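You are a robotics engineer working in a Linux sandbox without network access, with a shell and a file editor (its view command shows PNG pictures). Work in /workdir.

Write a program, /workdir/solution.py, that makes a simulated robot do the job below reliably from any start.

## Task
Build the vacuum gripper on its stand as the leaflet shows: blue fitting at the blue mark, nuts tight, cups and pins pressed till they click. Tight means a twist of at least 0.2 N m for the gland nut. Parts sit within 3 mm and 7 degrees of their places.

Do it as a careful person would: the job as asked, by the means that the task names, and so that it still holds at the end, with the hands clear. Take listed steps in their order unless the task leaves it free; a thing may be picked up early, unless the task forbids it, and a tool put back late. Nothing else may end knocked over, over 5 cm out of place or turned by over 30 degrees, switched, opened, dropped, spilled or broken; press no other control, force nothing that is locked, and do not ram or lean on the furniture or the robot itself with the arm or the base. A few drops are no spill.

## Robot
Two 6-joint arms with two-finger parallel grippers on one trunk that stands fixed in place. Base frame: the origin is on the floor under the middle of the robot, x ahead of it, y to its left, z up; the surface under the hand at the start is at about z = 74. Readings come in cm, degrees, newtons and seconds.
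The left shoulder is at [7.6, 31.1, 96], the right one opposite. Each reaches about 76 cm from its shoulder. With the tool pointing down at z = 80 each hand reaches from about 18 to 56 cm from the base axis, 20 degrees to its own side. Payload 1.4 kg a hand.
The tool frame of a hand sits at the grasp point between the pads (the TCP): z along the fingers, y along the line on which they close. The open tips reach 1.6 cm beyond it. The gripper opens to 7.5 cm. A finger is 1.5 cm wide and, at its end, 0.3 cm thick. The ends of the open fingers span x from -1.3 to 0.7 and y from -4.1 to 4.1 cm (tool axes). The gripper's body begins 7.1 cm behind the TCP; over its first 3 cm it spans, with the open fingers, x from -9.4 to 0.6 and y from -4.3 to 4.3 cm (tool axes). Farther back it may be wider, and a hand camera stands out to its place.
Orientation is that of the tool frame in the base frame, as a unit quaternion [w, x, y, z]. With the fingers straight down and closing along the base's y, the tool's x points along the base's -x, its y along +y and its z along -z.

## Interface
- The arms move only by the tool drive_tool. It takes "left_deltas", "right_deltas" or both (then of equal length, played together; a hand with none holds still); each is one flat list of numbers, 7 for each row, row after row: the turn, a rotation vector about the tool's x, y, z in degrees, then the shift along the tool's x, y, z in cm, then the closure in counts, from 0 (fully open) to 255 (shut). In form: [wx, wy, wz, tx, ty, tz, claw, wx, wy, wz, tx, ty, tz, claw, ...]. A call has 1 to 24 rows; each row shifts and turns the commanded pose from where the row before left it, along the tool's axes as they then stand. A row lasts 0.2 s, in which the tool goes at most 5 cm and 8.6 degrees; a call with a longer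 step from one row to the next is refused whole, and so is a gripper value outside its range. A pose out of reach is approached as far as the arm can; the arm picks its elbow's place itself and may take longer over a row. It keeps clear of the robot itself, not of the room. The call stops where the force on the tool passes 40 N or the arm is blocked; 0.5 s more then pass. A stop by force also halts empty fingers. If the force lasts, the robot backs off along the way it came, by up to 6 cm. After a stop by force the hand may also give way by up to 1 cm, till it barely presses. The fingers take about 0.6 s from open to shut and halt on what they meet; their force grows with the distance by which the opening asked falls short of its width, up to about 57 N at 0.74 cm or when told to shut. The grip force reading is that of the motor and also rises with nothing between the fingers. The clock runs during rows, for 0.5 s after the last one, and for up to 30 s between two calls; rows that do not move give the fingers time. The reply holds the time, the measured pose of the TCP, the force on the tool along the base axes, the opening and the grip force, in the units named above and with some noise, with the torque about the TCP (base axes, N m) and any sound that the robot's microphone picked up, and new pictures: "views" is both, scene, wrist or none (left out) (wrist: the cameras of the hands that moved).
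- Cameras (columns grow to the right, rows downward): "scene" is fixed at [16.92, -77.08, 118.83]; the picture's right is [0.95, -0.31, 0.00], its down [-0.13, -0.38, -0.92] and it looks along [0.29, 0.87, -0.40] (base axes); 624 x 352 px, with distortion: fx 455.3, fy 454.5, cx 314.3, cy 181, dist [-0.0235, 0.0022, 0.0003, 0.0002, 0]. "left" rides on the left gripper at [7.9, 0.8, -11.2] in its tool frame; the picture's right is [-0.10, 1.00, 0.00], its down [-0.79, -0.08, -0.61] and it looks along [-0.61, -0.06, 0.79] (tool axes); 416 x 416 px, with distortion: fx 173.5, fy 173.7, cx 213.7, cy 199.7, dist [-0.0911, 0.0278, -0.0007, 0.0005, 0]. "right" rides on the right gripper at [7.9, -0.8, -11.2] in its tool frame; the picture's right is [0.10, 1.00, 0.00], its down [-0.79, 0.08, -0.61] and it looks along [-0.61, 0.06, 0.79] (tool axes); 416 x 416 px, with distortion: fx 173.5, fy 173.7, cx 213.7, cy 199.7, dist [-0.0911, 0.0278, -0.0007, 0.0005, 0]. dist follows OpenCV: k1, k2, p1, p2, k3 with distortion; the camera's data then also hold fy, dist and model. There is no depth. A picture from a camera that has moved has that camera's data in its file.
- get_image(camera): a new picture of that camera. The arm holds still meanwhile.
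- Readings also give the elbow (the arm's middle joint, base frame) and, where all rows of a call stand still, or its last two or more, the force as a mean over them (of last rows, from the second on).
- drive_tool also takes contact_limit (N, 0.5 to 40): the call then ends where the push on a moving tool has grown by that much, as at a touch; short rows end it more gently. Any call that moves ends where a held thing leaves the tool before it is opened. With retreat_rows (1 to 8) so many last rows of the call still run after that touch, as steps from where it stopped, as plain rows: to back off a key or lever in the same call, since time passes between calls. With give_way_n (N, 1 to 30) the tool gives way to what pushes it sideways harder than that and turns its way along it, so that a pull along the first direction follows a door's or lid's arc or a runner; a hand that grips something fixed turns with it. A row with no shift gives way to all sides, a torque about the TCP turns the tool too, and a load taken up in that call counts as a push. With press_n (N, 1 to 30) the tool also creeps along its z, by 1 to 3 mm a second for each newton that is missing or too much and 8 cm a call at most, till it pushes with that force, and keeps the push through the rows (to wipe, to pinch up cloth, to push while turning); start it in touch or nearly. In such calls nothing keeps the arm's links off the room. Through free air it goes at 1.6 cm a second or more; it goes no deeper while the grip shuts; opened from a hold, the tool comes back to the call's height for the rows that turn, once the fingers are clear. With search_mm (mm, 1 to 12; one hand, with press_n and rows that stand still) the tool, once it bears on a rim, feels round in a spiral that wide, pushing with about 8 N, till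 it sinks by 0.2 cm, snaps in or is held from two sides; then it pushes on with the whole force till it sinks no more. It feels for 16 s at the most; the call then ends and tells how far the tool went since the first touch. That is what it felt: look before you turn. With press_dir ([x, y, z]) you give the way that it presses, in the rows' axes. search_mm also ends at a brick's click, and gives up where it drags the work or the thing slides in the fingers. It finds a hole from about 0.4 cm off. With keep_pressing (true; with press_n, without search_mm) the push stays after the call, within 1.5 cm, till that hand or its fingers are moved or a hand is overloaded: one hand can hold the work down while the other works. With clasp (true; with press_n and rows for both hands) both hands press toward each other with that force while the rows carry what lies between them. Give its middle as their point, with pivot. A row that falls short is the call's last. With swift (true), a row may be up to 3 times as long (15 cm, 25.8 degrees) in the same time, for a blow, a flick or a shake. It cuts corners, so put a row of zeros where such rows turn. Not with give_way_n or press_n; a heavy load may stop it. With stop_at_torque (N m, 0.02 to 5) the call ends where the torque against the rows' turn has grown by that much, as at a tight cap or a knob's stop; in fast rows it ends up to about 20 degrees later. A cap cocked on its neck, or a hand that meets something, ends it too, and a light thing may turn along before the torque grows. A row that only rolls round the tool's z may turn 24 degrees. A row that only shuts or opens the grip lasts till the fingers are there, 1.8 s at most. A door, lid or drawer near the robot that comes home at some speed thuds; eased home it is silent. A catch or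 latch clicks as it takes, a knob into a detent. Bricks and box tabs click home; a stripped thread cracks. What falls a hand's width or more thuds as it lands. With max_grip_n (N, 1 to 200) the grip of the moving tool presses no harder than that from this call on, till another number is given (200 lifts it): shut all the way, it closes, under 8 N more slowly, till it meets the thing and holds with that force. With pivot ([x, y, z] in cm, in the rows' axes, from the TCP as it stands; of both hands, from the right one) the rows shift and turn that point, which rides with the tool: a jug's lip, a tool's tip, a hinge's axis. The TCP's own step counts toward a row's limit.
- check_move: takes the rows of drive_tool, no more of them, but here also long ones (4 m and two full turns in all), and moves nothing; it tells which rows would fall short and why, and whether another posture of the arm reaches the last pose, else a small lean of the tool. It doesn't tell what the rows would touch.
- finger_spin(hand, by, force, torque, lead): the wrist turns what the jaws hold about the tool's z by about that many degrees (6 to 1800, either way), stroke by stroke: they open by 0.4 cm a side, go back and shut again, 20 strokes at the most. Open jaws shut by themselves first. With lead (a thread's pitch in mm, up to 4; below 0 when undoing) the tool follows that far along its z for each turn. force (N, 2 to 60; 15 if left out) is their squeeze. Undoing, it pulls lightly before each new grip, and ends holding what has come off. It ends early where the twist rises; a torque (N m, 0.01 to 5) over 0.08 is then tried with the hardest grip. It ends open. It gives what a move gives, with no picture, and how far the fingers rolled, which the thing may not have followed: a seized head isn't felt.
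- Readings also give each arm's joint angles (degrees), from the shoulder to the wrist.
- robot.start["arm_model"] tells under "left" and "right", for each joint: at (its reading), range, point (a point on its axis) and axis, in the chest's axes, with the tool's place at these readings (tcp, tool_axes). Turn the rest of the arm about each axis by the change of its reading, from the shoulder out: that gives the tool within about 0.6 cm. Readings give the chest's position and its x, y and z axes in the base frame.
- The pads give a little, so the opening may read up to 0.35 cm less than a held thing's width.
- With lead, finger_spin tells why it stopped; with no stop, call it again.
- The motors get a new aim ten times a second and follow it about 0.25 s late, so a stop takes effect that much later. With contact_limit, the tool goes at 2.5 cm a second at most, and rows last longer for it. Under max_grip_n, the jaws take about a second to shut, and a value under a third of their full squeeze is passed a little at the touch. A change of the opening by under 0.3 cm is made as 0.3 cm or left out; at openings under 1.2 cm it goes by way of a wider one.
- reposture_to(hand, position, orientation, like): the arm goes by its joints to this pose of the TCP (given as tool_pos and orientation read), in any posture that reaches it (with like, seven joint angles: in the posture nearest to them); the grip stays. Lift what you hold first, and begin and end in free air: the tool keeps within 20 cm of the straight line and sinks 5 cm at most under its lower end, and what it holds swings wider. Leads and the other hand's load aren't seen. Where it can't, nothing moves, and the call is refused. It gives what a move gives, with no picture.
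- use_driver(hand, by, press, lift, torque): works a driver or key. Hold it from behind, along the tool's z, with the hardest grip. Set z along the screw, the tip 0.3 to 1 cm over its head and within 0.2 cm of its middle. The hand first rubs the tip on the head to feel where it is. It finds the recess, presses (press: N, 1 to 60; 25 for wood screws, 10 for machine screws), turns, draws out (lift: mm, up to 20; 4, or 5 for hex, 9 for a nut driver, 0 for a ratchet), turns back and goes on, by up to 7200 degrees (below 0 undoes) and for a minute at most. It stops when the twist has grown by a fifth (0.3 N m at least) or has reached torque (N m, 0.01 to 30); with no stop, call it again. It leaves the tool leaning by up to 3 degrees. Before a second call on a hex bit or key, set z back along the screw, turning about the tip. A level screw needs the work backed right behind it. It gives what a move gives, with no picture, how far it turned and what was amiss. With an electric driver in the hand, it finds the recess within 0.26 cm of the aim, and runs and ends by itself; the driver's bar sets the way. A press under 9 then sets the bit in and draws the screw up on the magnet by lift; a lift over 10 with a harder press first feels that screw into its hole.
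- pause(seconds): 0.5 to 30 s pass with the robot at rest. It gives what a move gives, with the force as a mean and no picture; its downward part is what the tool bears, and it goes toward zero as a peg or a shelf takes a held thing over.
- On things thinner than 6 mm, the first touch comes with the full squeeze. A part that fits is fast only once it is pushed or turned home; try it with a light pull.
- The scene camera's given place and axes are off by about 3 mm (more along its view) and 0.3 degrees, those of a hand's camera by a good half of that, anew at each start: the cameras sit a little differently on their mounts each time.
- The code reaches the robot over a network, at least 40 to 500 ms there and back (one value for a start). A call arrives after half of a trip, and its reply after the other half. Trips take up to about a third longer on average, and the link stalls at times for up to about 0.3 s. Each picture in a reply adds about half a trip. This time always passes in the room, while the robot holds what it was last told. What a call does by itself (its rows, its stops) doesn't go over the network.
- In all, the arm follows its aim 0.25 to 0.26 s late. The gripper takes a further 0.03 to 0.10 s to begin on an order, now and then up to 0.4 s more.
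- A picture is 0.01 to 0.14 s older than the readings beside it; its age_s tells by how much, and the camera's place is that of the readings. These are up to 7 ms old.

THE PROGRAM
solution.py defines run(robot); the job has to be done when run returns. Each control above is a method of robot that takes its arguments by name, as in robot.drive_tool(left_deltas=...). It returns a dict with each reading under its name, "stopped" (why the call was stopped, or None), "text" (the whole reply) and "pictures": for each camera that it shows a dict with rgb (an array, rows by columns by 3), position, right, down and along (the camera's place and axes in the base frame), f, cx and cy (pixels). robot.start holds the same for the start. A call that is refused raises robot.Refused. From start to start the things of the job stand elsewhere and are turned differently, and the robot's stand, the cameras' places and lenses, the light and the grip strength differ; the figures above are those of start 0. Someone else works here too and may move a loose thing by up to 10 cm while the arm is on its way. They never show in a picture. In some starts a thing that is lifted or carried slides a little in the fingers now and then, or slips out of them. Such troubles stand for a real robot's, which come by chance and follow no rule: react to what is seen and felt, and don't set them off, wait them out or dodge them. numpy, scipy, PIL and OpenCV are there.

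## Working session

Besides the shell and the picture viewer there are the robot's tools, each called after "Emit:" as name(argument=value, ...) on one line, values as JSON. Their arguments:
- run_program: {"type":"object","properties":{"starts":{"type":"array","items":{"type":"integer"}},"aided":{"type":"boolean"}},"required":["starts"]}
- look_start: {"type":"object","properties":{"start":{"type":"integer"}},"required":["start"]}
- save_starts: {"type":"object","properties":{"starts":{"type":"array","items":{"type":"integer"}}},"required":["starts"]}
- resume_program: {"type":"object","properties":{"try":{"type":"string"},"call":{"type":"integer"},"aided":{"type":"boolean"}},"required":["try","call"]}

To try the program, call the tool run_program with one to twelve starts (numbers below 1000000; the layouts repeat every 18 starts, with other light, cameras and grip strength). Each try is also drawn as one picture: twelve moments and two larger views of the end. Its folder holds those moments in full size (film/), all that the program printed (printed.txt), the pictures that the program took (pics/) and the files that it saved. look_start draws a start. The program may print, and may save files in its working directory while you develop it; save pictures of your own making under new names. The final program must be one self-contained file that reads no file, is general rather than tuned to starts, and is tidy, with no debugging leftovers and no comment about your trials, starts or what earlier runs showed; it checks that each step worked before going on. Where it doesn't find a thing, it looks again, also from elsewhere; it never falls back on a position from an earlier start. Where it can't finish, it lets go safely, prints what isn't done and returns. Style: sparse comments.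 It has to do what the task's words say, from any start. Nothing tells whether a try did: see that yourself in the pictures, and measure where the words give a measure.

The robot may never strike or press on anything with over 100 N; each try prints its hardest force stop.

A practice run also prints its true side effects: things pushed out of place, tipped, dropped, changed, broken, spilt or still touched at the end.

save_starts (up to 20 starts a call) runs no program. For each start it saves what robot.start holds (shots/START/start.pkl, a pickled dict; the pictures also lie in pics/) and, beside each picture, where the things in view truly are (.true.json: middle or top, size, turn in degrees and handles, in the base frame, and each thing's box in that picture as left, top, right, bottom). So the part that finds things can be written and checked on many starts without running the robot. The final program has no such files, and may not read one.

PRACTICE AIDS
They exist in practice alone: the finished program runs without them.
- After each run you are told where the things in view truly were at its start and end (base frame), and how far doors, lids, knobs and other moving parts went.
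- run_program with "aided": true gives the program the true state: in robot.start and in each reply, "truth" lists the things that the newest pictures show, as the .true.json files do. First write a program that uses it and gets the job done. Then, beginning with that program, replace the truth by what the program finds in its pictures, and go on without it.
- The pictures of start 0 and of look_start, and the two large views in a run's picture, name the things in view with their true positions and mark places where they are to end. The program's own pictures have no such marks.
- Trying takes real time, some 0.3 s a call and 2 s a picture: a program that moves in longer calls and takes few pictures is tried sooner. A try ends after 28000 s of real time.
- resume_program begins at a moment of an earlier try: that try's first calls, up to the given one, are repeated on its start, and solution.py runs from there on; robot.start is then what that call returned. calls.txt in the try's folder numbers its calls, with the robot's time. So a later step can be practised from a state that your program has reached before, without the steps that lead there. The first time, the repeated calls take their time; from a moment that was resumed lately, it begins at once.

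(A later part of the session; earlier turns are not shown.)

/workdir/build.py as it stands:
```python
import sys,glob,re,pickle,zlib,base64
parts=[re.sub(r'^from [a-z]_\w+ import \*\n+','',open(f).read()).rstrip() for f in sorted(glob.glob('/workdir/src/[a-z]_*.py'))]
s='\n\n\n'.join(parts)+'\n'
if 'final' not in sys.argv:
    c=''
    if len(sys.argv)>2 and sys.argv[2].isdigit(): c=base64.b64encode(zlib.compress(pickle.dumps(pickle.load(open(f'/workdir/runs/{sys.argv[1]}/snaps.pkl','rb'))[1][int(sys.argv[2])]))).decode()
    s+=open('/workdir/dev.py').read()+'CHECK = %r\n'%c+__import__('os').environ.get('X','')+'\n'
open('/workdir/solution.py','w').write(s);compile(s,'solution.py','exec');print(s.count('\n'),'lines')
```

```bash
cd /workdir; cat src/e_find.py src/f_arm.py
```

```text
from d_est import *

NOWHERE = np.array([-500.0, 0, TABLE]), np.eye(3)
CELL = 0.5
GRID = np.stack(np.meshgrid(np.arange(10, 80, CELL), np.arange(-52, 60, CELL), indexing='ij'), -1)


class Bench(World):
    """The things of the job, and the ways to find them in pictures."""

    def __init__(self, start):
        super().__init__()
        self.tools = {side: Tool(self, start, side) for side in ('left', 'right')}
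        self.refresh()
        self.cameras = {side: hand_camera(self, tool) for side, tool in self.tools.items()}
        self.large = [Frame(self, kind, None, NOWHERE, [0] * 6) for kind in ('stand', 'rack', 'board', 'manifold')]
        self.stand, self.rack, self.board, self.manifold = self.large
        self.parts = [Frame(self, kind, tray, (np.array(p, float), np.eye(3)), [0.03, 0.03, 0.01, 0.5, 0.5, 0])
                      for tray in (self.rack, self.board) for kind, *p in SLOTS[tray.kind]]
        self.missing, self.last_seen = set(self.large), {}

    def read(self, reply):
        for tool in self.tools.values():
            tool.read(reply)
        self.refresh()

    def in_sight(self, view, X):
        rays = unit(np.reshape(X, (-1, 3)) - view.p)
        return view.within(view.project(X)) & (cast(list(self.tools.values()), view.p, rays)[1] == 0)

    def plan_view(self, body):
        """Points of the body and of a rim of mat as seen from above, by colour class, in the body's frame."""
        cells = np.mgrid[-17:17.1:CELL, -9:9.1:CELL, :1].reshape(3, -1).T
        eye = body.at([0, 0, 2000])
        rays = unit(body.at(cells) - eye)
        depth, material, _, _ = cast(self.bodies(body), eye, rays)
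        cells[:, 2] = np.where(material > 0, (eye + rays * depth[:, None] - body.p) @ body.R[:, 2], 0.6)
        solid = (material > 0).reshape(69, -1)
        rim = (binary_dilation(solid, iterations=3) & ~binary_dilation(solid)).ravel()
        shade = np.array([SHADES.get(name, '') for name in MATERIALS])[material]
        shade[(material == 0) & ~rim] = ''
        return {name: cells[shade == name] for name in set(shade) - {''}}

    def locate(self, view, body):
        """Best colour match of a thing that stands on the table: its score and pose."""
        coarse = GRID[::2, ::2]
        seen = self.in_sight(view, np.dstack([coarse, np.full(coarse.shape[:2], TABLE + 1.5)]))
        seen = seen.reshape(coarse.shape[:2]).repeat(2, 0).repeat(2, 1)
        layers, best = [], (0.0, body.pose)
        for name, points in self.plan_view(body).items():
            uv = view.project(np.dstack([GRID, np.full(GRID.shape[:2], TABLE + points[:, 2].mean())])).reshape(GRID.shape)
            layer = np.clip(view.sample(uv, view.shades[name].astype(np.float32)), 0, 1)
            if name in ('yellow', 'red', 'blue'):
                layer = (cv2.dilate(layer, np.ones((3, 3))) + cv2.dilate(layer, np.ones((5, 5)))) / 2
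            layers.append((np.where(view.within(uv) & seen, layer, 0.25).astype(np.float32), points))
        for yaw in range(0, 360, 5):
            score = on_mat(GRID).astype(np.float32)
            for layer, points in layers:
                kernel = np.zeros((73, 73), np.float32)
                np.add.at(kernel, tuple(np.rint(rz(yaw)[:2] @ points.T / CELL).astype(int) + 36), 1 / len(points))
                score *= np.maximum(cv2.filter2D(layer, -1, kernel, borderType=cv2.BORDER_CONSTANT), 0)
            if score.max() > best[0]:
                best = score.max(), (np.r_[GRID.reshape(-1, 2)[score.argmax()], TABLE], rz(yaw))
        return best[0] ** (3 / len(layers)), best[1]

    def agreement(self, view, *bodies):
        share, amount = np.array([view.fits[b] for b in self.bodies() if b.kind != 'stem' and set(bodies) & set(b.lineage())]).T
        return share @ amount / max(amount.sum(), 1e-6)

    def acquire(self, view, body):
        """Finds a thing on the table afresh; keeps the result only where its whole outline fits."""
        score, (p, R) = self.locate(view, body)
        saved, best = self.save(), (0.72, None, view.fits)
        corners = np.array([[x, y, 1.0] for x in (0.9, -0.9) for y in (0.8, -0.8)]) * body.solids[0].points.max(0)
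        for along in (0, -1.2, 1.2, -2.4, 2.4) if score > 0.35 else ():
            self.restore(saved)
            self.place(body, None, (p + R[:, 0] * along, R), [10, 10, 0.01, 0.03, 0.03, 30])
            self.expect(body, view.camera, compose(invert(view.camera.pose), body.pose), [1.2, 1.2, 99, 99, 99, 4])
            self.observe(view)
            self.observe(view)
            fit = min(view.fits[body][0], self.agreement(view, body)) + 0.1 * (body is self.manifold)
            if fit > best[0] and self.in_sight(view, body.at(corners)).sum() >= 3:
                best = fit, self.save(), view.fits
        self.restore(best[1] or saved)
        view.p, view.R, view.fits = *view.camera.pose, best[2]
        if best[1]:
            self.missing.discard(body)

    def lose(self, body):
        self.missing.add(body)
        self.last_seen[body] = body.p
        self.place(body, None, NOWHERE, [0] * 6)

    def strays(self, view, part):
        """Patches of a part's colour that no known thing explains, as lists of pixels."""
        uv = np.argwhere(view.shades[SHADES[MATERIALS[part.solids[0].material]]])[:, ::-1]
        if not len(uv):
            return []
        rays = view.rays(uv)
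        depth, material, _, _ = cast(self.bodies(), view.p, rays)
        plain = np.isin(material, [MATERIALS.index(name) for name in ('mat', 'white', 'alu', 'bar')])
        mask = np.zeros(view.rgb.shape[:2], np.uint8)
        mask[tuple(uv[plain & on_mat(view.p + rays * depth[:, None])].T[::-1])] = 1
        count, labels = cv2.connectedComponents(cv2.morphologyEx(mask, cv2.MORPH_OPEN, np.ones((3, 3))))
        return [np.argwhere(labels == i)[:, ::-1] for i in range(1, count)]

    def explain(self, view, part, patch):
        """Resting poses of a part that would look like the patch, the best first, each with its overlap and its support."""
        low, high = patch.min(0) - 12, patch.max(0) + 13
        uv = np.mgrid[low[0]:high[0], low[1]:high[1]].reshape(2, -1).T
        shown = np.zeros(high - low, bool)
        shown[tuple((patch - low).T)] = True
        shown, rays, options = shown.ravel(), view.rays(uv), []
        behind = cast(self.bodies(), view.p, rays)[0] * view.within(uv, 0)
        for floor, (lean, height) in product((0, 0.78, 1.8), RESTS[part.kind][:1]):
            for yaw in range(0, 360, 15) if lean % 180 else (0,):
                R = rz(yaw) @ rot([0, lean, 0])
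                half = R[:, 2] * LENGTHS[part.kind] / 2
                spot = lambda pixels: view.on_table(pixels.mean(0), floor + height + half[2])[0]
                ghost = SimpleNamespace(p=spot(patch) - half, R=R, solids=part.solids)
                depth, _, owner, _ = cast(self.large, np.r_[spot(patch)[:2], TABLE + 20], -UP[None])
                if abs(20 - depth[0] - floor) > 0.2:
                    break
                for _ in range(2):
                    pose = ghost.p, R
                    depth, _, hit, _ = cast([ghost], view.p, rays)
                    drawn = (hit == 0) & (depth < behind)
                    if drawn.any():
                        ghost.p = ghost.p + spot(patch) - spot(uv[drawn])
                options.append(((drawn & shown).sum() / (drawn | shown).sum(), pose, self.large[owner[0]] if floor else None))
        return sorted(options, key=lambda o: -o[0])

    def recover(self, view, part):
        """Finds a lost part afresh; keeps the result only where its outline fits."""
        options = [o for patch in self.strays(view, part) if len(patch) < 2500 for o in self.explain(view, part, patch)[:3]]
        saved, best = self.save(), (1.2, None)
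        for overlap, pose, support in sorted((o for o in options if o[0] > 0.5), key=lambda o: -o[0])[:4]:
            self.restore(saved)
            self.place(part, None, pose, [0.02] * 3 + [0.5] * 3)
            self.loosen(part, [0.3, 0.3, 0, 0, 0, 8], (part.at(UP * LENGTHS[part.kind] / 2), np.eye(3)))
            self.attach(part, support)
            self.observe(view, self.missing - {part})
            score = overlap + view.fits[part][0] + 0.3 * (part.R[2, 2] > 0.9)
            if score > best[0]:
                best = score, self.save()
        self.restore(best[1] or saved)
        view.p, view.R = view.camera.pose
        if best[1]:
            self.missing.discard(part)

    def refit(self, view, body, spread, about=None):
        """Lets a body that fits badly move by about the spread, and keeps that where it fits clearly better."""
        saved, fits = self.save(), view.fits
        if fits[body][0] < 0.6:
            self.loosen(body, spread, about)
            self.observe(view, self.missing)
            if view.fits[body][0] < max(fits[body][0] + 0.15, 0.5):
                self.restore(saved)
                view.p, view.R, view.fits = *view.camera.pose, fits

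    def digest(self, view):
        """Takes a picture in. A thing that is not where it was is sought nearby."""
        saved = self.save()
        self.observe(view, self.missing)
        shown = sorted((b for b in self.large if view.fits[b][1] > 20), key=lambda b: -view.fits[b][1])
        for body in [b for b in shown if not b.parent]:
            if self.agreement(view, *shown) > 0.55:
                break
            self.restore(saved)
            view.p, view.R = view.camera.pose
            score, pose = self.locate(view, body)
            if score > 0.35:
                self.expect(body, view.camera, compose(invert(view.camera.pose), pose), [1, 1, 99, 99, 99, 4])
            self.observe(view, self.missing)
        for body in shown:
            if body is not self.stand and not body.parent and self.agreement(view, body) < 0.4:
                self.restore(saved)
                self.loosen(body, [1, 1, 0, 0, 0, 5])
                self.observe(view, self.missing)
                if self.agreement(view, body) < 0.7:
                    self.restore(saved)
                    self.observe(view, self.missing)
from e_find import *


class Unfinished(Exception):
    """The job cannot go on."""


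class Setback(Exception):
    """A step has failed and may be tried again."""


def raised(pose, height):
    return pose[0] + UP * height, pose[1]


def between(a, b, stride, swing):
    """Poses on the straight way from a to b, in steps no longer than the stride and the swing."""
    way, turn = b[0] - a[0], rotvec(a[1].T @ b[1])
    n = int(max(np.linalg.norm(way) / stride, np.linalg.norm(turn) / swing)) + 1
    return [(a[0] + way * s, a[1] @ rot(turn * s)) for s in np.arange(1, n + 1) / n]


class Arm:
    """Moves one hand. Poses are true ones, as the bench estimates them; each joint is led by its friction's play."""
    PLAY = np.array([0.02, 0.23, 0.08, 0.68, 0.4, 0.8])
    SERVO_GIVE = np.array([0.15, 0.15, 0.2, 0.45, 1.5, 1.5])  # degrees per N m
    WHOLE_GIVE = np.array([0.2, 0.2, 0.25, 0.9, 2.0, 2.0])

    def __init__(self, robot, bench, side):
        self.robot, self.bench, self.side = robot, bench, side
        self.tool, self.kin = bench.tools[side], bench.tools[side].kin
        self.sign = 1 if side == 'left' else -1
        self.claw, self.reply, self.view, self.heard = 0.0, robot.start, None, ''
        self.sense, self.strain = np.zeros(6), np.zeros(6)

    @property
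    def push(self):
        return self.reply[self.side + '_ft_force'][2]

    @property
    def twist(self):
        return self.reply[self.side + '_wrist_torque'][2]

    @property
    def held(self):
        return next((body for body in self.bench.bodies() if body.parent is self.tool), None)

    def command(self, q):
        return compose(self.kin.forward(q + self.strain + self.PLAY * self.sense), self.tool.slip)

    def send(self, path, hold=0, look=False, **options):
        swing = 25 if options.get('swift') else 8.5
        path = path[:1] + [pose for a, b in zip(path, path[1:]) for pose in between(a, b, 4.9, swing)]
        rows = [np.r_[rotvec(a[1].T @ b[1]), a[1].T @ (b[0] - a[0]), self.claw] for a, b in zip(path, path[1:])]
        rows += [np.r_[np.zeros(6), self.claw]] * hold
        for i in range(0, len(rows), 24):
            if look and i + 24 >= len(rows):
                options['views'] = 'wrist'
            self.reply = self.robot.drive_tool(**{self.side + '_deltas': np.ravel(rows[i:i + 24]).tolist()}, **options)
            self.heard += self.reply.get('heard') or ''
            self.bench.read(self.reply)
            if self.reply['stopped']:
                self.sense, self.strain = np.zeros(6), np.zeros(6)
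                break
        if self.held and self.tool.width < 0.3:
            body = self.held
            self.bench.lose(body)
            raise Setback(f'a {body.kind} slipped out of the fingers')
        if look:
            self.look(self.reply.get('pictures'))
        return self.reply['stopped']

    def rates(self, point):
        """How a point that rides with the hand shifts and turns for a degree of each joint."""
        J = self.tool.jacobian[:, :6]
        return np.vstack([J[:3] + np.radians(np.cross(J[3:].T, point)).T, J[3:]])

    def torques(self, force):
        return np.degrees(self.rates(self.tool.at([0, 0, 1.5]))[:3]).T @ force / 100

    def drive(self, joints, keep=1.0, **options):
        """Goes through these joint readings; in contact it books how far the command runs ahead as strain."""
        joints = [self.tool.q] + joints
        path = [self.command(joints[0])]
        for a, b, strain in zip(joints, joints[1:], np.linspace(self.strain, self.strain * keep, len(joints))[1:]):
            self.sense, self.strain = np.clip(self.sense + (b - a) / 0.05, -1, 1) * keep, strain
            path.append(self.command(b))
        stopped = self.send(path, **options)
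        short = np.linalg.norm(self.kin.forward(joints[-1])[0] - self.tool.reading[0]) > 2.5
        if (self.tool.bound or short) and not stopped:
            self.strain = self.strain + joints[-1] - self.tool.q
        if short and keep and not self.tool.bound:
            self.relax()
            raise Setback('something is in the way of the arm')
        return stopped

    def relax(self):
        """Takes the command back to where the hand is, so that it no longer pushes."""
        back = (self.WHOLE_GIVE - self.SERVO_GIVE) * self.torques(UP * self.tool.load)
        self.tool.bound = False
        self.drive(list(np.linspace(self.tool.q, self.tool.q + back, 3 + int(self.tool.load / 8))[1:]), keep=0)

    def look(self, pictures=None):
        pictures = pictures or self.robot.get_image(camera=self.side)['pictures']
        self.view = View(pictures[self.side], self.bench.cameras[self.side])
        self.bench.digest(self.view)

    def joints(self, pose):
        """The joint readings for a pose; where it is out of reach the hand leans as little as will do."""
        across = np.cross(UP, unit(pose[0] * [1, 1, 0] - np.r_[self.kin.base, 0]))
        for lean in sorted(range(-40, 41, 2), key=abs):
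            q = self.tool.joints_for((pose[0], rot(across * lean) @ pose[1]))
            if self.kin.margin(q) > 1 and q[2] - self.kin.zero[2] > 15:
                return q
        raise Unfinished('a place is out of reach')

    def follow(self, poses, **options):
        return self.drive([self.joints(pose) for pose in poses], **options)

    def move(self, pose, stride=1.0, **options):
        return self.follow(between(self.tool.pose, pose, stride, 6), **options)

    def lift(self, height, stride=1.5, **options):
        return self.move(raised(self.tool.pose, height), stride, **options)

    def aloft(self, pose):
        """The pose, raised until the hand and what it holds are over all things on the table."""
        carried = self.bench.bodies(self.tool)
        top = max(b.at(surface(s))[:, 2].max() for b in self.bench.large + self.bench.parts if b not in carried for s in b.solids)
        points = [(b.at(surface(s)) - self.tool.p) @ self.tool.R for b in carried for s in b.solids]
        low = (np.vstack(points + [h.points for h in hand_hulls(4)]) @ pose[1][2]).min() + pose[0][2]
        return raised(pose, max(top + 2 + 2 * (self.held is self.bench.manifold) - low, 0))

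    def travel(self, pose, **options):
        """Rises, swings across by the joints and comes down on the pose."""
        rise, fall = ([self.joints(p) for p in [end] + between(end, self.aloft(end), 1.6, 6)] for end in (self.tool.pose, pose))
        for n in range(1, 99):
            path = np.linspace(rise[-1], fall[-1], n + 1)
            if all(len(between(*map(self.kin.forward, pair), 3.5, 7)) == 1 for pair in zip(path, path[1:])):
                break
        across = [self.joints(self.aloft(self.tool.pose_at(q))) for q in path[1:-1]]
        return self.drive(rise[1:] + across + fall[::-1], hold=1, **options)

    def grip(self, width, force=200, **options):
        self.claw = float(np.clip(255 * (1 - width / 7.5), 0, 255))
        self.send([], hold=1 + (width == 0), max_grip_n=force, **options)

    def open(self, width):
        self.tool.bound = False
        for _ in range(3):
            if self.claw == 255 or self.tool.width < width - 0.3:
                self.grip(width)
        self.strain = np.zeros(6)

    def creep(self, point, shift, turn, rows, force=0.0, **options):
        """A small move of a point that rides with the hand: sideways first and without the wrist, whose play is large."""
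        J = self.rates(point)
        aside = np.linalg.solve(J, np.r_[0, 0, 0, turn]) + np.r_[np.linalg.solve(J[:3, :3], shift * [1, 1, 0]), 0, 0, 0]
        down = np.linalg.solve(J, np.eye(6)[2]) * shift[2] + self.WHOLE_GIVE * self.torques(-UP * force)
        return self.drive([self.tool.q + aside * min(i / 2, 1) + down * i / rows for i in range(1, rows + 1)], **options)
```

```bash
cd /workdir; cat src/g_plan.py; cat dev.py
```

```text
from f_arm import *

PAD = np.array([-0.1, 0.0, 1.25])
GRIPS = {'filter': (0.5, 0.91, 2.0), 'stem': (2.0, 0.84, 2.2), 'nut': (0.35, 2.6, 3.5), 'cup': (0.45, 1.5, 2.6), 'pin': (2.8, 1.15, 1.7),
         'manifold': (0.75, 3.0, 4.4)}


def pinch(kind, foot, heading, tilt):
    """The tool pose that holds an upright part whose foot is at this point."""
    R = aim(heading, tilt)
    lowest = min((R @ (np.array([x, 0, 1.6]) - PAD))[2] for x in (0.6, -0.7))
    return foot + UP * (GRIPS[kind][0] - lowest) - R @ PAD, R


class Site:
    """The surroundings of one place of work, for judging hand poses there."""

    def __init__(self, bench, centre, without=()):
        points = np.vstack([b.at(surface(s)) for b in bench.bodies() if b.kind != 'hand' and b not in without for s in b.solids])
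        self.points = points[np.linalg.norm(points[:, :2] - centre[:2], axis=1) < 20]
        self.back = max(bench.stand.p[0] + 9, centre[0] + 4.5)

    def clearance(self, pose, width):
        hulls = hand_hulls(width)
        x, y, z = (np.vstack([h.points for h in hulls]) @ pose[1].T + pose[0]).T
        local = (self.points[self.points[:, 2] > z.min() - 0.15] - pose[0]) @ pose[1]
        gaps = [(local @ h.planes[:, :3].T + h.planes[:, 3]).max(1).min(initial=9) for h in hulls]
        leaflet = (self.back + 0.42 * (z - TABLE) - x).min()
        trunk = np.maximum(x - 17.8, z - 86).min()
        return min(*gaps, leaflet, trunk, 5 * (z.min() - TABLE))

    def cost(self, arm, pose, width, rise):
        """How awkward the pose is for this arm, with room to rise from it; infinite where it won't do."""
        cost = 0.0
        for height in (rise, 0):
            q = arm.tool.joints_for(raised(pose, height))
            margin = arm.kin.margin(q)
            if margin < 2:
                return np.inf
            cost += 4 / margin + (35 / (q[2] - arm.kin.zero[2])) ** 2 + (q[5] / 130) ** 2
        gap = self.clearance(pose, width)
        return cost + 8 * max(0.6 - gap, 0) ** 2 + 50 * max(0.1 - gap, 0) if gap > -0.3 else np.inf


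def best_heading(site, arm, kind, foot, tilt, rise):
    return min((site.cost(arm, pinch(kind, foot, h, tilt), GRIPS[kind][2], rise) + (h / 90) ** 2, h) for h in range(-130, 131, 10))


def plan_part(bench, arms, part, seat):
    """The arm, tilt and two headings with which a part is best taken and set in."""
    sites = [(Site(bench, p, [part]), p) for p in (part.p, seat)]
    options = []
    for arm in arms:
        for tilt in range(0, 51, 5):
            (take, first), (put, second) = (best_heading(site, arm, part.kind, p, tilt, 6) for site, p in sites)
            options.append((take + put + ((tilt - 12) / 14) ** 2, arm, tilt, first, second))
    cost, *plan = min(options, key=lambda o: o[0])
    if cost == np.inf:
        raise Unfinished(f'a {part.kind} is out of reach')
    return plan


def plan_views(bench, arms, spot):
    """Two poses from which a hand camera sees a spot on the table closely, from different sides."""
    site = Site(bench, spot)
    poses = [(np.r_[spot[:2], TABLE + 14] - rz(h)[:, 0] * (3 + tilt / 5), aim(h, tilt)) for h in range(-90, 91, 15) for tilt in (0, 15)]
    options = [(site.cost(arm, pose, 7.5, 0), arm, pose) for arm in arms for pose in poses]
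    pairs = [(a[0] + b[0] + 3 * (a[1] is not b[1]) + 4 * abs(a[2][1][:, 1] @ b[2][1][:, 1]), [a[1:], b[1:]])
             for a in options for b in options if a[0] <= b[0] < np.inf]
    return min(pairs, key=lambda pair: pair[0], default=(0, []))[1]


def plan_strokes(bench, arms, nut):
    """The arm, tilt and the two headings between which a nut is best turned."""
    site, options = Site(bench, nut.p, [nut]), []
    for arm, tilt in product(arms, range(0, 41, 5)):
        headings = np.arange(-130, 131, 10)
        costs = np.array([site.cost(arm, pinch('nut', nut.p, h, tilt), 3.8, 5) for h in headings])
        for i, j in product(range(len(costs)), repeat=2):
            if 3 <= j - i <= 15:
                options.append((costs[i:j + 1].max() + 60 / (j - i) + (tilt / 10) ** 2, arm, tilt, headings[j], headings[i]))
    cost, *plan = min(options, key=lambda o: o[0])
    if cost == np.inf:
        raise Unfinished('a nut cannot be turned')
    return plan


def bar_grasp(pose, along, heading, tilt, lean=0):
    R = rot([lean, 0, 0]) @ aim(heading, tilt)
    return compose(pose, (np.array([along, 0, 0.75 + abs(tilt) / 100 + abs(lean) / 30]) - R @ PAD, R))


def plan_manifold(bench, arms, goal):
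    """The next carry of the manifold: to the goal, or to a free place from which another grasp gets it there."""
    bar = bench.manifold
    grasps = list(product(arms, (0, -2, 2, -4, 4), (0, 180), (-25, -15, 0, 12, 25, 35)))

    def judge(pose, grasps, leans):
        site, costs = Site(bench, pose[0], [bar]), {}
        site.back = max(site.back, pose[0][0] + 6)
        for arm, *grasp in grasps:
            options = []
            for lean in leans:
                if not options or min(options)[0] > abs(lean) / 2 + 2:
                    options.append((site.cost(arm, bar_grasp(pose, *grasp, lean), 4.4, 4) + abs(lean) / 2, lean))
            if min(options)[0] < np.inf:
                costs[(arm, *grasp)] = min(options)[0] + (grasp[0] / 4) ** 2 + ((grasp[2] - 8) / 25) ** 2, min(options)[1]
        return costs

    def cheapest(costs):
        ranked = sorted(costs, key=costs.get)
        return [g for arm, heading in product(arms, (0, 180)) for g in [g for g in ranked if g[::2] == (arm, heading)][:3]]

    take, put = judge(bar.pose, grasps, (0, -5, 5, -10, 10, -15, 15)), judge(goal, grasps, (0, -3, 3, -6, 6, -9, 9))
    options = [(take[g][0] + put[g][0], g, goal, put[g][1]) for g in take if g in put]
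    if min([o[0] for o in options], default=99) > 13:
        others = np.vstack([b.at(surface(s)) for b in bench.large[:3] for s in b.solids])
        places = []
        for x, y, yaw in product(range(26, 50, 3), range(-24, 31, 4), range(0, 360, 15)):
            pose = np.array([x, y, TABLE]), rz(yaw)
            extent = 11.2 * abs(pose[1][0, 0]) + 2
            gap = (np.abs((others - pose[0]) @ pose[1] + [0, 0.8, 0])[:, :2] - [11.2, 2.4]).max(1).min()
            if gap > 1.2 and 20.5 + extent < x < bench.stand.p[0] + 6 - extent:
                places.append((abs(x - 34) / 10 + abs(y) / 20 + 1 / gap, yaw, pose))
        for yaw in range(0, 360, 15):
            for cost, _, pose in sorted((p for p in places if p[1] == yaw), key=lambda p: p[0])[:8:2]:
                down = judge(pose, cheapest(take), (0,))
                onward = [c[0] + put[g][0] for g, c in judge(pose, cheapest(put) if down else [], (0,)).items()]
                options += [(take[g][0] + c[0] + min(onward) + cost + 2, g, pose, 0) for g, c in down.items() if onward]
    if not options:
        raise Unfinished('the manifold is out of reach')
    _, grasp, pose, lean = min(options, key=lambda o: o[0])
    return grasp[0], grasp[1:], take[grasp][1], pose, lean


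import pickle as _pk, traceback as _tb, time as _tm, base64 as _b64, zlib as _zl, re as _re
np.set_printoptions(precision=2, suppress=True, linewidth=250)
def _f(v, n=2): return '[' + ' '.join(('%.*f' % (n, x)).replace('0.', '.', 1) if abs(x) < 1 else '%.*f' % (n, x) for x in np.ravel(v)) + ']'
class Rec:
    def __init__(s, robot):
        s._r = robot; s.start = robot.start; s.Refused = robot.Refused; s.log = [('start', {}, s._slim(robot.start))]
        s.out = open('o.txt', 'w'); s.snaps = []; s.checks = {}; s.base = 0
    def _slim(s, r):
        d = dict(r)
        d['pictures'] = {k: {**{a: b for a, b in p.items() if a != 'rgb'}, 'png': cv2.imencode('.png', p['rgb'])[1]} for k, p in (r.get('pictures') or {}).items()}
        return d
    def say(s, *a): print(*a, file=s.out, flush=True)
    def n(s): return len(s.log) - 1 + s.base
    def __getattr__(s, n):
        f = getattr(s._r, n)
        def g(**kw):
            r = f(**kw); s.log.append((n, dict(kw), s._slim(r))); return r
        return g
def _rel(b):
    w = b.world; ref = w.stand if b is w.manifold else w.manifold
    p, R = compose(invert(ref.pose), b.pose)
    return b.kind + _f(p) + (_f(rotvec(R), 1) if b is w.manifold else _f(np.degrees(R[:2, 2]), 1))
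def _tru(b, r):
    h = {'manifold': 3, 'filter': 1.2, 'stem': 5.3, 'nut': 1.4, 'cup': 2, 'pin': 5}[b.kind]; c = b.at([0, -.85 * (b.kind == 'manifold'), h / 2])
    T = [t for t in r.get('truth') or [] if t['name'].endswith(b.kind)]
    if not T: return ''
    t = min(T, key=lambda t: np.linalg.norm(t['centre'] - c)); d = t['centre'] - c
    return '' if np.linalg.norm(d) > 4 else '~' + _f(b.world.stand.R.T @ d, 1) + 'y%d t%d' % (t['yaw'], t['tilt'])
def _lost(b, r):
    if b.kind not in LENGTHS: return ''
    C = [p.at([0, 0, LENGTHS[b.kind] / 2]) for p in b.world.parts if p.kind == b.kind]
    return ' '.join(_f(t['centre'], 1) + 'y%d t%d' % (t['yaw'], t['tilt']) for t in r.get('truth') or [] if t['name'].endswith(b.kind) and np.linalg.norm(np.array(C) - t['centre'], axis=1).min() > 1.3)
_run = run
def run(robot):
    rec = Rec(robot); t0 = _tm.time(); jobs = []; focus = []; seen = []
    read0, digest0, init0 = Bench.read, Bench.digest, Job.__init__
    def read(w, r):
        read0(w, r)
        kw = rec.log[-1][1]; side = 'left' if 'left_deltas' in kw else 'right'; t = w.tools[side]
        held = [b for b in w.bodies() if b.parent is t]
        if held: focus[:] = held
        rows = np.reshape(kw.get(side + '_deltas', []), (-1, 7))
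        extra = {k: v for k, v in r.items() if not k.startswith(('left', 'right', 'chest', 'clock', 'text', 'stopped', 'pict', 'truth', 'arm_model'))}
        rec.say(rec.n(), side[0], '%dr' % len(rows), *['%s=%s' % (k[:7], v) for k, v in kw.items() if not k.endswith(('deltas', 'dir', 'views')) and v != 200], *([_rel(b) for b in held] or [_f(t.p)]),
                'F' + _f(r.get(side + '_mean force', r[side + '_ft_force']), 0), 'T%.2f' % r[side + '_wrist_torque'][2], 'w%.2f/%d' % (t.width, r[side + '_grasp_force']), (r['stopped'] or '')[:110], extra or '', *[_tru(b, r) for b in focus])
    def snap(w, v):
        rec.snaps.append((rec.n(), len(rec.log) - 1, v.camera.parent.side, [f.pose for f in w.frames], [t.width for t in w.tools.values()]))
    def digest(w, v, *a, **k):
        t = v.camera.parent; p0 = t.p - w.stand.p; o = digest0(w, v, *a, **k); snap(w, v)
        rec.say('    look', _f(t.p - w.stand.p - p0), *['%s%d/%d' % (b.kind[0], 100 * v.fits[b][0], v.fits[b][1]) for b in w.large if v.fits[b][1] > 15], *[_rel(b) + '%d/%d' % (100 * v.fits[b][0], v.fits[b][1]) for b in focus], *['!' + b.kind + _lost(b, rec.log[-1][2]) for b in w.missing if seen.append(b) or seen.count(b) < 5])
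        return o
    def init(j, *a):
        init0(j, *a); jobs.append(j)
        if CHECK:
            c = _pk.loads(_zl.decompress(_b64.b64decode(CHECK))); w = j.bench; F = w.frames; rec.base = c['n']
            w.restore((c['x'], c['P'], [(None if i is None else F[i], l) for i, l in c['links']])); w.missing = {F[i] for i in c['missing']}
            j.fitted = {k: F[i] for k, i in c['fitted'].items()}; j.out = {a for a in j.arms if a.side in c['out']}
            for a, cl in zip(j.arms, c['claws']): a.claw = cl
    def traced(name, f):
        def g(j, *a, **k):
            w = j.bench; F = w.frames
            if name in CHECKPOINTS:
                rec.checks[rec.n()] = dict(n=rec.n(), x=w.x.copy(), P=w.P.copy(), links=[(F.index(f.parent) if f.parent else None, f.local) for f in F], missing=[F.index(b) for b in w.missing],
                                           fitted={k: F.index(v) for k, v in j.fitted.items()}, out=[a.side for a in j.out if a], claws=[a.claw for a in j.arms])
            rec.say('>>', name, *[getattr(x, 'side', None) or getattr(x, 'kind', None) or (x if isinstance(x, (str, int, float)) else '.') for x in a], '@%d' % rec.n(), '%ds' % (_tm.time() - t0))
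            try: return f(j, *a, **k)
            except Exception as e:
                if not hasattr(e, 'said'): e.said = 1; rec.say('!!', name, type(e).__name__, e, '@%d' % rec.n())
                raise
        return g
    old = dict(vars(Job))
    Bench.read, Bench.digest, Job.__init__ = read, digest, init
    for name, f in old.items():
        if callable(f) and name not in QUIET: setattr(Job, name, traced(name, f))
    try: _run(rec)
    except Exception: print(_tb.format_exc()[-1500:]); rec.say(_tb.format_exc())
    finally:
        Bench.read, Bench.digest = read0, digest0
        for name, f in old.items():
            if callable(f): setattr(Job, name, f)
        rec.say('END', '%ds' % (_tm.time() - t0), *[_rel(b) for b in jobs[0].fitted.values()]); rec.out.close()
        _pk.dump(rec.log, open('log.pkl', 'wb')); _pk.dump((rec.snaps, rec.checks), open('snaps.pkl', 'wb'))
QUIET = ('__init__', 'use', 'hold', 'run', 'steer', 'misfit', 'carrying', 'reach', 'release', 'confirm', 'lookouts', 'persist', 'find', 'insert', 'carry', 'align')
CHECKPOINTS = ('fit', 'mount', 'tighten')
```

```bash
cd /workdir; cat src/h_job.py
```

```text
from g_plan import *

LOOKOUTS = [(33, 28, -10, 15), (33, 8, -25, 15), (43, 12, -10, 15), (22, 12, -10, 0), (22, 30, 0, 0), (43, 32, 0, 15),
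            (48, 14, 10, 25), (50, 30, -20, 25)]
# For each part: the height of its foot when seated, how far over that it meets the rim, and how near it is fed.
SEATS = {'filter': (2.45, 0.55, 0.25), 'stem': (1.9, 1.1, 0.3), 'nut': (2.8, 4.4, 0.3), 'cup': (6.3, 0.9, 0.6), 'pin': (0.82, 1.2, 0.8)}
STEPS = ([(kind, x) for kind in ('filter', 'stem') for x in PORTS] + [(kind, x) for x in PORTS for kind in ('nut', 'twist')]
         + [('cup', x) for x in PORTS] + [('pin', x) for x in PIN_HOLES])


class Job:
    def __init__(self, robot):
        self.bench = Bench(robot.start)
        self.arms = [Arm(robot, self.bench, side) for side in self.bench.tools]
        self.bar, self.fitted, self.out = self.bench.manifold, {}, set(self.arms)

    def use(self, arm):
        for other in self.arms:
            if other in self.out - {arm}:
                other.travel((np.array([26, 42 * other.sign, 98]), aim(10 * other.sign, 10)))
        self.out = {arm}
        return arm

    def scout(self, arm, pose):
        self.use(arm).claw = 0.0
        arm.travel(pose, look=True)
        for body in self.bench.large + self.bench.parts:
            if body in self.bench.missing:
                (self.bench.acquire if body in self.bench.large else self.bench.recover)(arm.view, body)

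    def lookouts(self, places):
        return [(arm, (np.array([x, y * arm.sign, 100]), aim(heading * arm.sign, tilt)))
                for arm in self.arms for x, y, heading, tilt in places]

    def survey(self):
        for lookout in self.lookouts(LOOKOUTS[:3]):
            self.scout(*lookout)
        for body in self.bench.large:
            self.find(body)

    def find(self, body):
        """Looks for a missing thing, first round the place where it was last."""
        near = self.bench.last_seen.get(body)
        lookouts = self.lookouts(LOOKOUTS[::-1])
        if body in self.bench.missing and near is not None:
            lookouts.sort(key=lambda lookout: np.linalg.norm(lookout[1][0] + [8, 0, 0] - near))
            if body in self.bench.parts:
                lookouts = plan_views(self.bench, self.arms, near) + lookouts
        for lookout in lookouts:
            if body in self.bench.missing:
                self.scout(*lookout)
        if body in self.bench.missing:
            raise Unfinished(f'cannot find the {body.kind}')

    def confirm(self, arm, body):
        """Checks in the arm's last picture that a thing is where it is taken to be."""
        if arm.view.fits[body][1] > 2:
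            self.bench.refit(arm.view, body, [0.4, 0.4, 0, 0, 0, 3])
            if arm.view.fits[body][0] < 0.3:
                self.bench.lose(body)
                raise Setback(f'a {body.kind} is gone')

    def hold(self, arm, body):
        """Books the body as held: it lies flat against the pads, midway between them."""
        self.bench.attach(body, arm.tool)
        p, R = body.local
        axis = R[:, 2]
        grasped = p + axis * ((PAD - p) @ axis)
        if body is self.bar:
            grasped = PAD - R[:, 1] * ((PAD - p) @ R[:, 1])
            turn = rot(np.degrees(np.cross(R[:, 1], [0, np.sign(R[1, 1]), 0])))
        else:
            turn = rot(np.degrees(np.cross(axis, unit(axis * [1, 0, 1]))))
        self.bench.place(body, arm.tool, (grasped * [1, 0, 1] + turn @ (p - grasped), turn @ R), [0] * 6)
        self.bench.loosen(body, [0.04, 0.02, 0.04, 0.7, 1.2, 0.7], (arm.tool.at(PAD), arm.tool.R))

    def misfit(self, body, pose):
        """The shift and the turn that bring a body to a pose; a round part keeps its spin, and slight turns are left out."""
        if body is self.bar:
            turn = rotvec(body.R.T @ pose[1])
            return pose[0] - body.p, body.R @ (turn * (np.abs(turn) > [2, 0.7, 0.3]))
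        turn = np.degrees(np.cross(body.R[:, 2], pose[1][:, 2]))
        return pose[0] - body.p, turn * (np.linalg.norm(turn) > 2)

    def carrying(self, arm, body, pose):
        R = rot(self.misfit(body, pose)[1])
        return pose[0] + R @ (arm.tool.p - body.p), R @ arm.tool.R

    def steer(self, arm, body, pose, gain, sink=None, rows=3, **options):
        shift, turn = self.misfit(body, pose)
        shift = np.r_[shift[:2] * gain, min(shift[2], 0) if sink is None else -sink]
        arm.creep(body.p, shift, turn * gain * (not arm.tool.bound), rows, **options)

    def reach(self, arm, body, pose, opening):
        """Brings the open hand round a body, to a pose that is asked anew after each picture."""
        self.use(arm).claw = 255 * (1 - opening / 7.5)
        arm.travel(raised(pose(), 4), look=True)
        self.confirm(arm, body)
        arm.move(raised(pose(), 1.0), 0.8, look=True)
        self.confirm(arm, body)
        self.steer(arm, arm.tool, raised(pose(), 0.35), 0.8)
        self.steer(arm, arm.tool, pose(), 0.5)

    def take(self, arm, body, pose):
        _, width, opening = GRIPS[body.kind]
        self.reach(arm, body, pose, opening + 0.6)
        arm.grip(0)
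        if not 0.62 * width < arm.tool.width < width + 0.25:
            self.bench.loosen(body, [0.3, 0.3, 0, 0, 0, 3])
            raise Setback(f'the fingers miss a {body.kind}')
        if body.parent:
            self.bench.loosen(body.parent, [0.03, 0.03, 0, 0, 0, 0.2])
        self.hold(arm, body)
        arm.lift(3.5, 0.8, look=True)

    def carry(self, arm, pose):
        self.bench.loosen(arm.held, [0.03, 0, 0.06, 0, 1, 0], (arm.tool.at(PAD), arm.tool.R))
        arm.travel(pose, look=True)
        self.bench.refit(arm.view, arm.held, [0.3, 0, 0.4, 0, 10, 0], (arm.tool.at(PAD), arm.tool.R))

    def align(self, arm, body, rim):
        """Brings a held body to just over a rim."""
        arm.move(self.carrying(arm, body, raised(rim(), 1.2)), 0.5)
        self.steer(arm, body, raised(rim(), 0.75), 0.7, look=True)
        self.bench.refit(arm.view, body, [0.3, 0, 0.4, 0, 10, 0], (arm.tool.at(PAD), arm.tool.R))
        for height in (0.45, 0.35, 0.3, 0.3, 0.3):
            self.steer(arm, body, raised(rim(), height), 0.5)
            if np.linalg.norm((rim()[0] - body.p)[:2]) < 0.13:
                break

    def feed(self, arm, body, seat, rim, depth, offset):
        """Lowers a held body past a rim; tells whether it got within the depth over its seat."""
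        target = lambda: (seat()[0] + offset + UP * rim, seat()[1])
        self.align(arm, body, target)
        arm.tool.bound = True
        for _ in range(20):
            height = (body.p - seat()[0])[2]
            near = height > rim - 0.2
            sink = 0.9 if 1.2 < height < rim - 1.3 else min(height + 0.15, 0.5)
            self.steer(arm, body, target() if near else seat(), 0.35 if near else 0.2, sink, 7 if near else 3)
            if arm.push > 6 or (body.p - seat()[0])[2] < depth:
                arm.look()
            *aside, height = body.p - seat()[0]
            if np.linalg.norm(aside - offset[:2]) > 0.4:
                return False
            if height < depth:
                return True
            if arm.push > 8.5:
                break
        return False

    def insert(self, arm, body, seat, rim, depth):
        """Feeds a body in; after each miss it lifts and aims at the likeliest place that is left."""
        offsets = np.mgrid[-0.6:0.61:0.04, -0.6:0.61:0.04, :1].reshape(3, -1).T
        across = unit(arm.tool.R[:, 1] * [1, 1, 0])
        odds = np.exp(-0.5 * ((offsets @ across / 0.08) ** 2 + (offsets @ np.cross(across, UP) / 0.18) ** 2))
        for _ in range(14):
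            entered = self.feed(arm, body, seat, rim, depth, offsets[odds.argmax()] * (0.5 if body is self.bar else 1))
            if entered and (body.kind not in ('cup', 'pin') or self.press(arm, body, seat)):
                return
            odds *= 1 - 0.6 * np.exp(-0.5 * ((offsets - body.p + seat()[0])[:, :2] ** 2).sum(1) / 0.12 ** 2)
            arm.relax()
            arm.lift((seat()[0] - body.p)[2] + rim + 1.7, 0.6, look=True)
        raise Setback(f'a {body.kind} does not go in')

    def release(self, arm, body, support, opening):
        if arm.push > 6:
            arm.relax()
        self.bench.attach(body, support)
        self.bench.loosen(body, [0.05, 0.05, 0.1, 2, 2, 0])
        if support is self.bar:
            self.bench.loosen(support, [0.03, 0.03, 0, 0.2, 0, 0.2])
        arm.open(opening)

    def mount(self):
        bar, bench = self.bar, self.bench
        self.find(bar)
        goal = raised(bench.stand.pose, BED)
        arm, grasp, lean, place, last_lean = plan_manifold(bench, self.arms, goal)
        self.take(arm, bar, lambda: bar_grasp(bar.pose, *grasp, lean))
        seat = lambda: compose(bench.stand.pose, (UP * BED, rot([last_lean, 0, 0]))) if place is goal else place
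        self.carry(arm, self.carrying(arm, bar, raised(seat(), 3)))
        self.insert(arm, bar, seat, 0.73 * (place is goal), 0.15)
        self.release(arm, bar, None, 5.0)
        if place is goal:
            bench.place(bar, bench.stand, raised(LEVEL, BED), [0.06, 0.06, 0.02, 0.3, 0.1, 0.4])
        else:
            bench.place(bar, None, place, [0.3, 0.3, 0.01, 0.03, 0.03, 2])
        arm.lift(4, look=True)
        self.confirm(arm, bar)
        if place is not goal:
            raise Setback('the manifold is not yet on the stand')
        return bar

    def press(self, arm, part, seat):
        for _ in range(12):
            if 'snap' in arm.heard or 'click' in arm.heard:
                return True
            if arm.push > 28 or np.linalg.norm((part.p - seat()[0])[:2]) > 0.7:
                break
            self.steer(arm, part, seat(), 0.3, 0.15, force=3)
        return False

    def fit(self, kind, x):
        bar, bench = self.bar, self.bench
        part = min((p for p in bench.parts if p.kind == kind and p not in self.fitted.values()), key=lambda p: p in bench.missing)
        self.find(part)
        level, rim, depth = SEATS[kind]
        seat = lambda: compose(bar.pose, (np.array([x, 0, level]), np.eye(3)))
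        arm, tilt, first, second = plan_part(bench, self.arms, part, seat()[0])
        self.take(arm, part, lambda: pinch(kind, part.p, first, tilt))
        self.carry(arm, pinch(kind, seat()[0] + UP * (rim + (4.2 if kind == 'pin' else 2.2)), second, tilt))
        arm.heard = ''
        self.insert(arm, part, seat, rim, depth)
        self.release(arm, part, bar, GRIPS[kind][2])
        bench.place(part, bar, (np.array([x, 0, 0.7 if kind == 'filter' else level]), np.eye(3)), [0.06, 0.06, 0.08, 1.5, 1.5, 0])
        arm.lift(5, 1.0, look=True)
        self.confirm(arm, part)
        return part

    def tighten(self, x):
        nut = self.fitted['nut', x]
        arm, tilt, first, last = plan_strokes(self.bench, self.arms, nut)
        level = lambda: (nut.p - self.bar.p) @ self.bar.R[:, 2]
        grasp = lambda heading: pinch('nut', self.bar.at([x, 0, level()]), heading, tilt)
        heading = lambda: np.degrees(np.arctan2(-arm.tool.R[0, 1], arm.tool.R[1, 1]))
        arc = lambda a, b, step: np.linspace(a, b, int(abs(b - a) / step) + 2)[1:]

        def turn(angle, step, torque):
            p, R, centre = *arm.tool.pose, self.bar.at([x, 0, level()])
            arm.tool.bound = True
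            sink = UP * 0.15 * (arm.push < 5)
            stopped = arm.follow([(centre + rz(a) @ (p - centre) - sink, rz(a) @ R) for a in arc(0, -angle, step)], stop_at_torque=torque)
            return 'torque' in (stopped or '') or arm.twist > torque + 0.05

        self.reach(arm, nut, lambda: grasp(first), 4.0)
        seated, turned = level() < 2.45, 0
        for _ in range(int(2200 / (first - last)) + 6):
            arm.grip(0, 200 if seated else 40)
            if abs(arm.tool.width - GRIPS['nut'][1]) > 0.3:
                raise Setback('the fingers miss a nut')
            tight = seated and turn(min(first - last - 12, 40), 2, 0.35) and turn(12, 1.5, 0.3)
            seated = not seated and (turn(first - last, 8, 0.18) or turned > 1200)
            turned += first - heading()
            if arm.tool.width < 2.2:
                raise Setback('the fingers slip off a nut')
            arm.relax()
            arm.open(3.8)
            self.bench.loosen(self.bar, [0.03, 0.03, 0, 0.2, 0, 0.2])
            self.bench.loosen(nut, [0, 0, 0.1, 0, 0, 0])
            if tight:
                arm.lift(5.5, 1.0, look=True)
                if level() > 2.6:
                    raise Setback('a nut binds before it is down')
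                return nut
            arm.follow([grasp(h) for h in arc(heading(), first, 14)], swift=True, look=True)
            self.steer(arm, arm.tool, grasp(first), 0.8)
        raise Unfinished('a nut does not get tight')

    def let_go(self):
        """Frees the hands; what they hold is first lowered until it rests."""
        for arm in self.arms:
            if arm.held:
                arm.tool.bound = True
                for _ in range(25):
                    if arm.push < 7:
                        arm.lift(-0.6, 0.3)
                self.release(arm, arm.held, None, GRIPS[arm.held.kind][2])
            elif arm.claw == 255 and arm.tool.width > 0.3:
                arm.relax()
                arm.open(arm.tool.width + 1.2)
            if arm in self.out:
                arm.tool.bound = False
                arm.move(arm.aloft(arm.tool.pose))

    def persist(self, step, *arguments):
        for _ in range(6):
            try:
                return step(*arguments)
            except Setback as setback:
                reason = setback
                self.let_go()
        raise Unfinished(reason)

    def run(self):
        if not self.fitted:
            self.survey()
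            self.fitted['manifold', 0] = self.persist(self.mount)
        spoilt = set()
        for kind, x in STEPS:
            if x not in spoilt and (kind, x) not in self.fitted:
                try:
                    self.fitted[kind, x] = self.persist(self.tighten, x) if kind == 'twist' else self.persist(self.fit, kind, x)
                except Unfinished as reason:
                    print('Not done:', kind, x, reason)
                    spoilt.add(x)
                    self.let_go()
        self.use(None)


def run(robot):
    Job(robot).run()
```

```bash
cd /workdir; cat c.sh sec.sh; X='STEPS=[s for s in STEPS if s[1] in (9.23,6.155)]' python build.py
```

```text
#!/bin/bash
./sec.sh $1 $2 $3 ${4:-130} | sed -e 's/ m[0-9]*\/[0-9]*//; s/ T-\?0\.[0-9]*//; s/ ~\[[^]]*\]y[-0-9]*//; s/\(w[0-9.]*\)\/[0-9]*/\1/; s/^ look/ L/' | grep -v "^>> \(let_go\|take\)"
#!/bin/bash
# sec.sh RUN from to
awk -v a=$2 -v b=$3 '/^[0-9]+ /{n=$1} n>=a&&n<=b' runs/$1/o.txt | sed -e 's/ [sbr][0-9]*\/[0-9]*//g; s/  */ /g; s/\(manifold\|filter\|stem\|nut\|cup\|pin\)\[/[/; s/\/5[5-9]//' | cut -c1-${4:-150}
1558 lines
```

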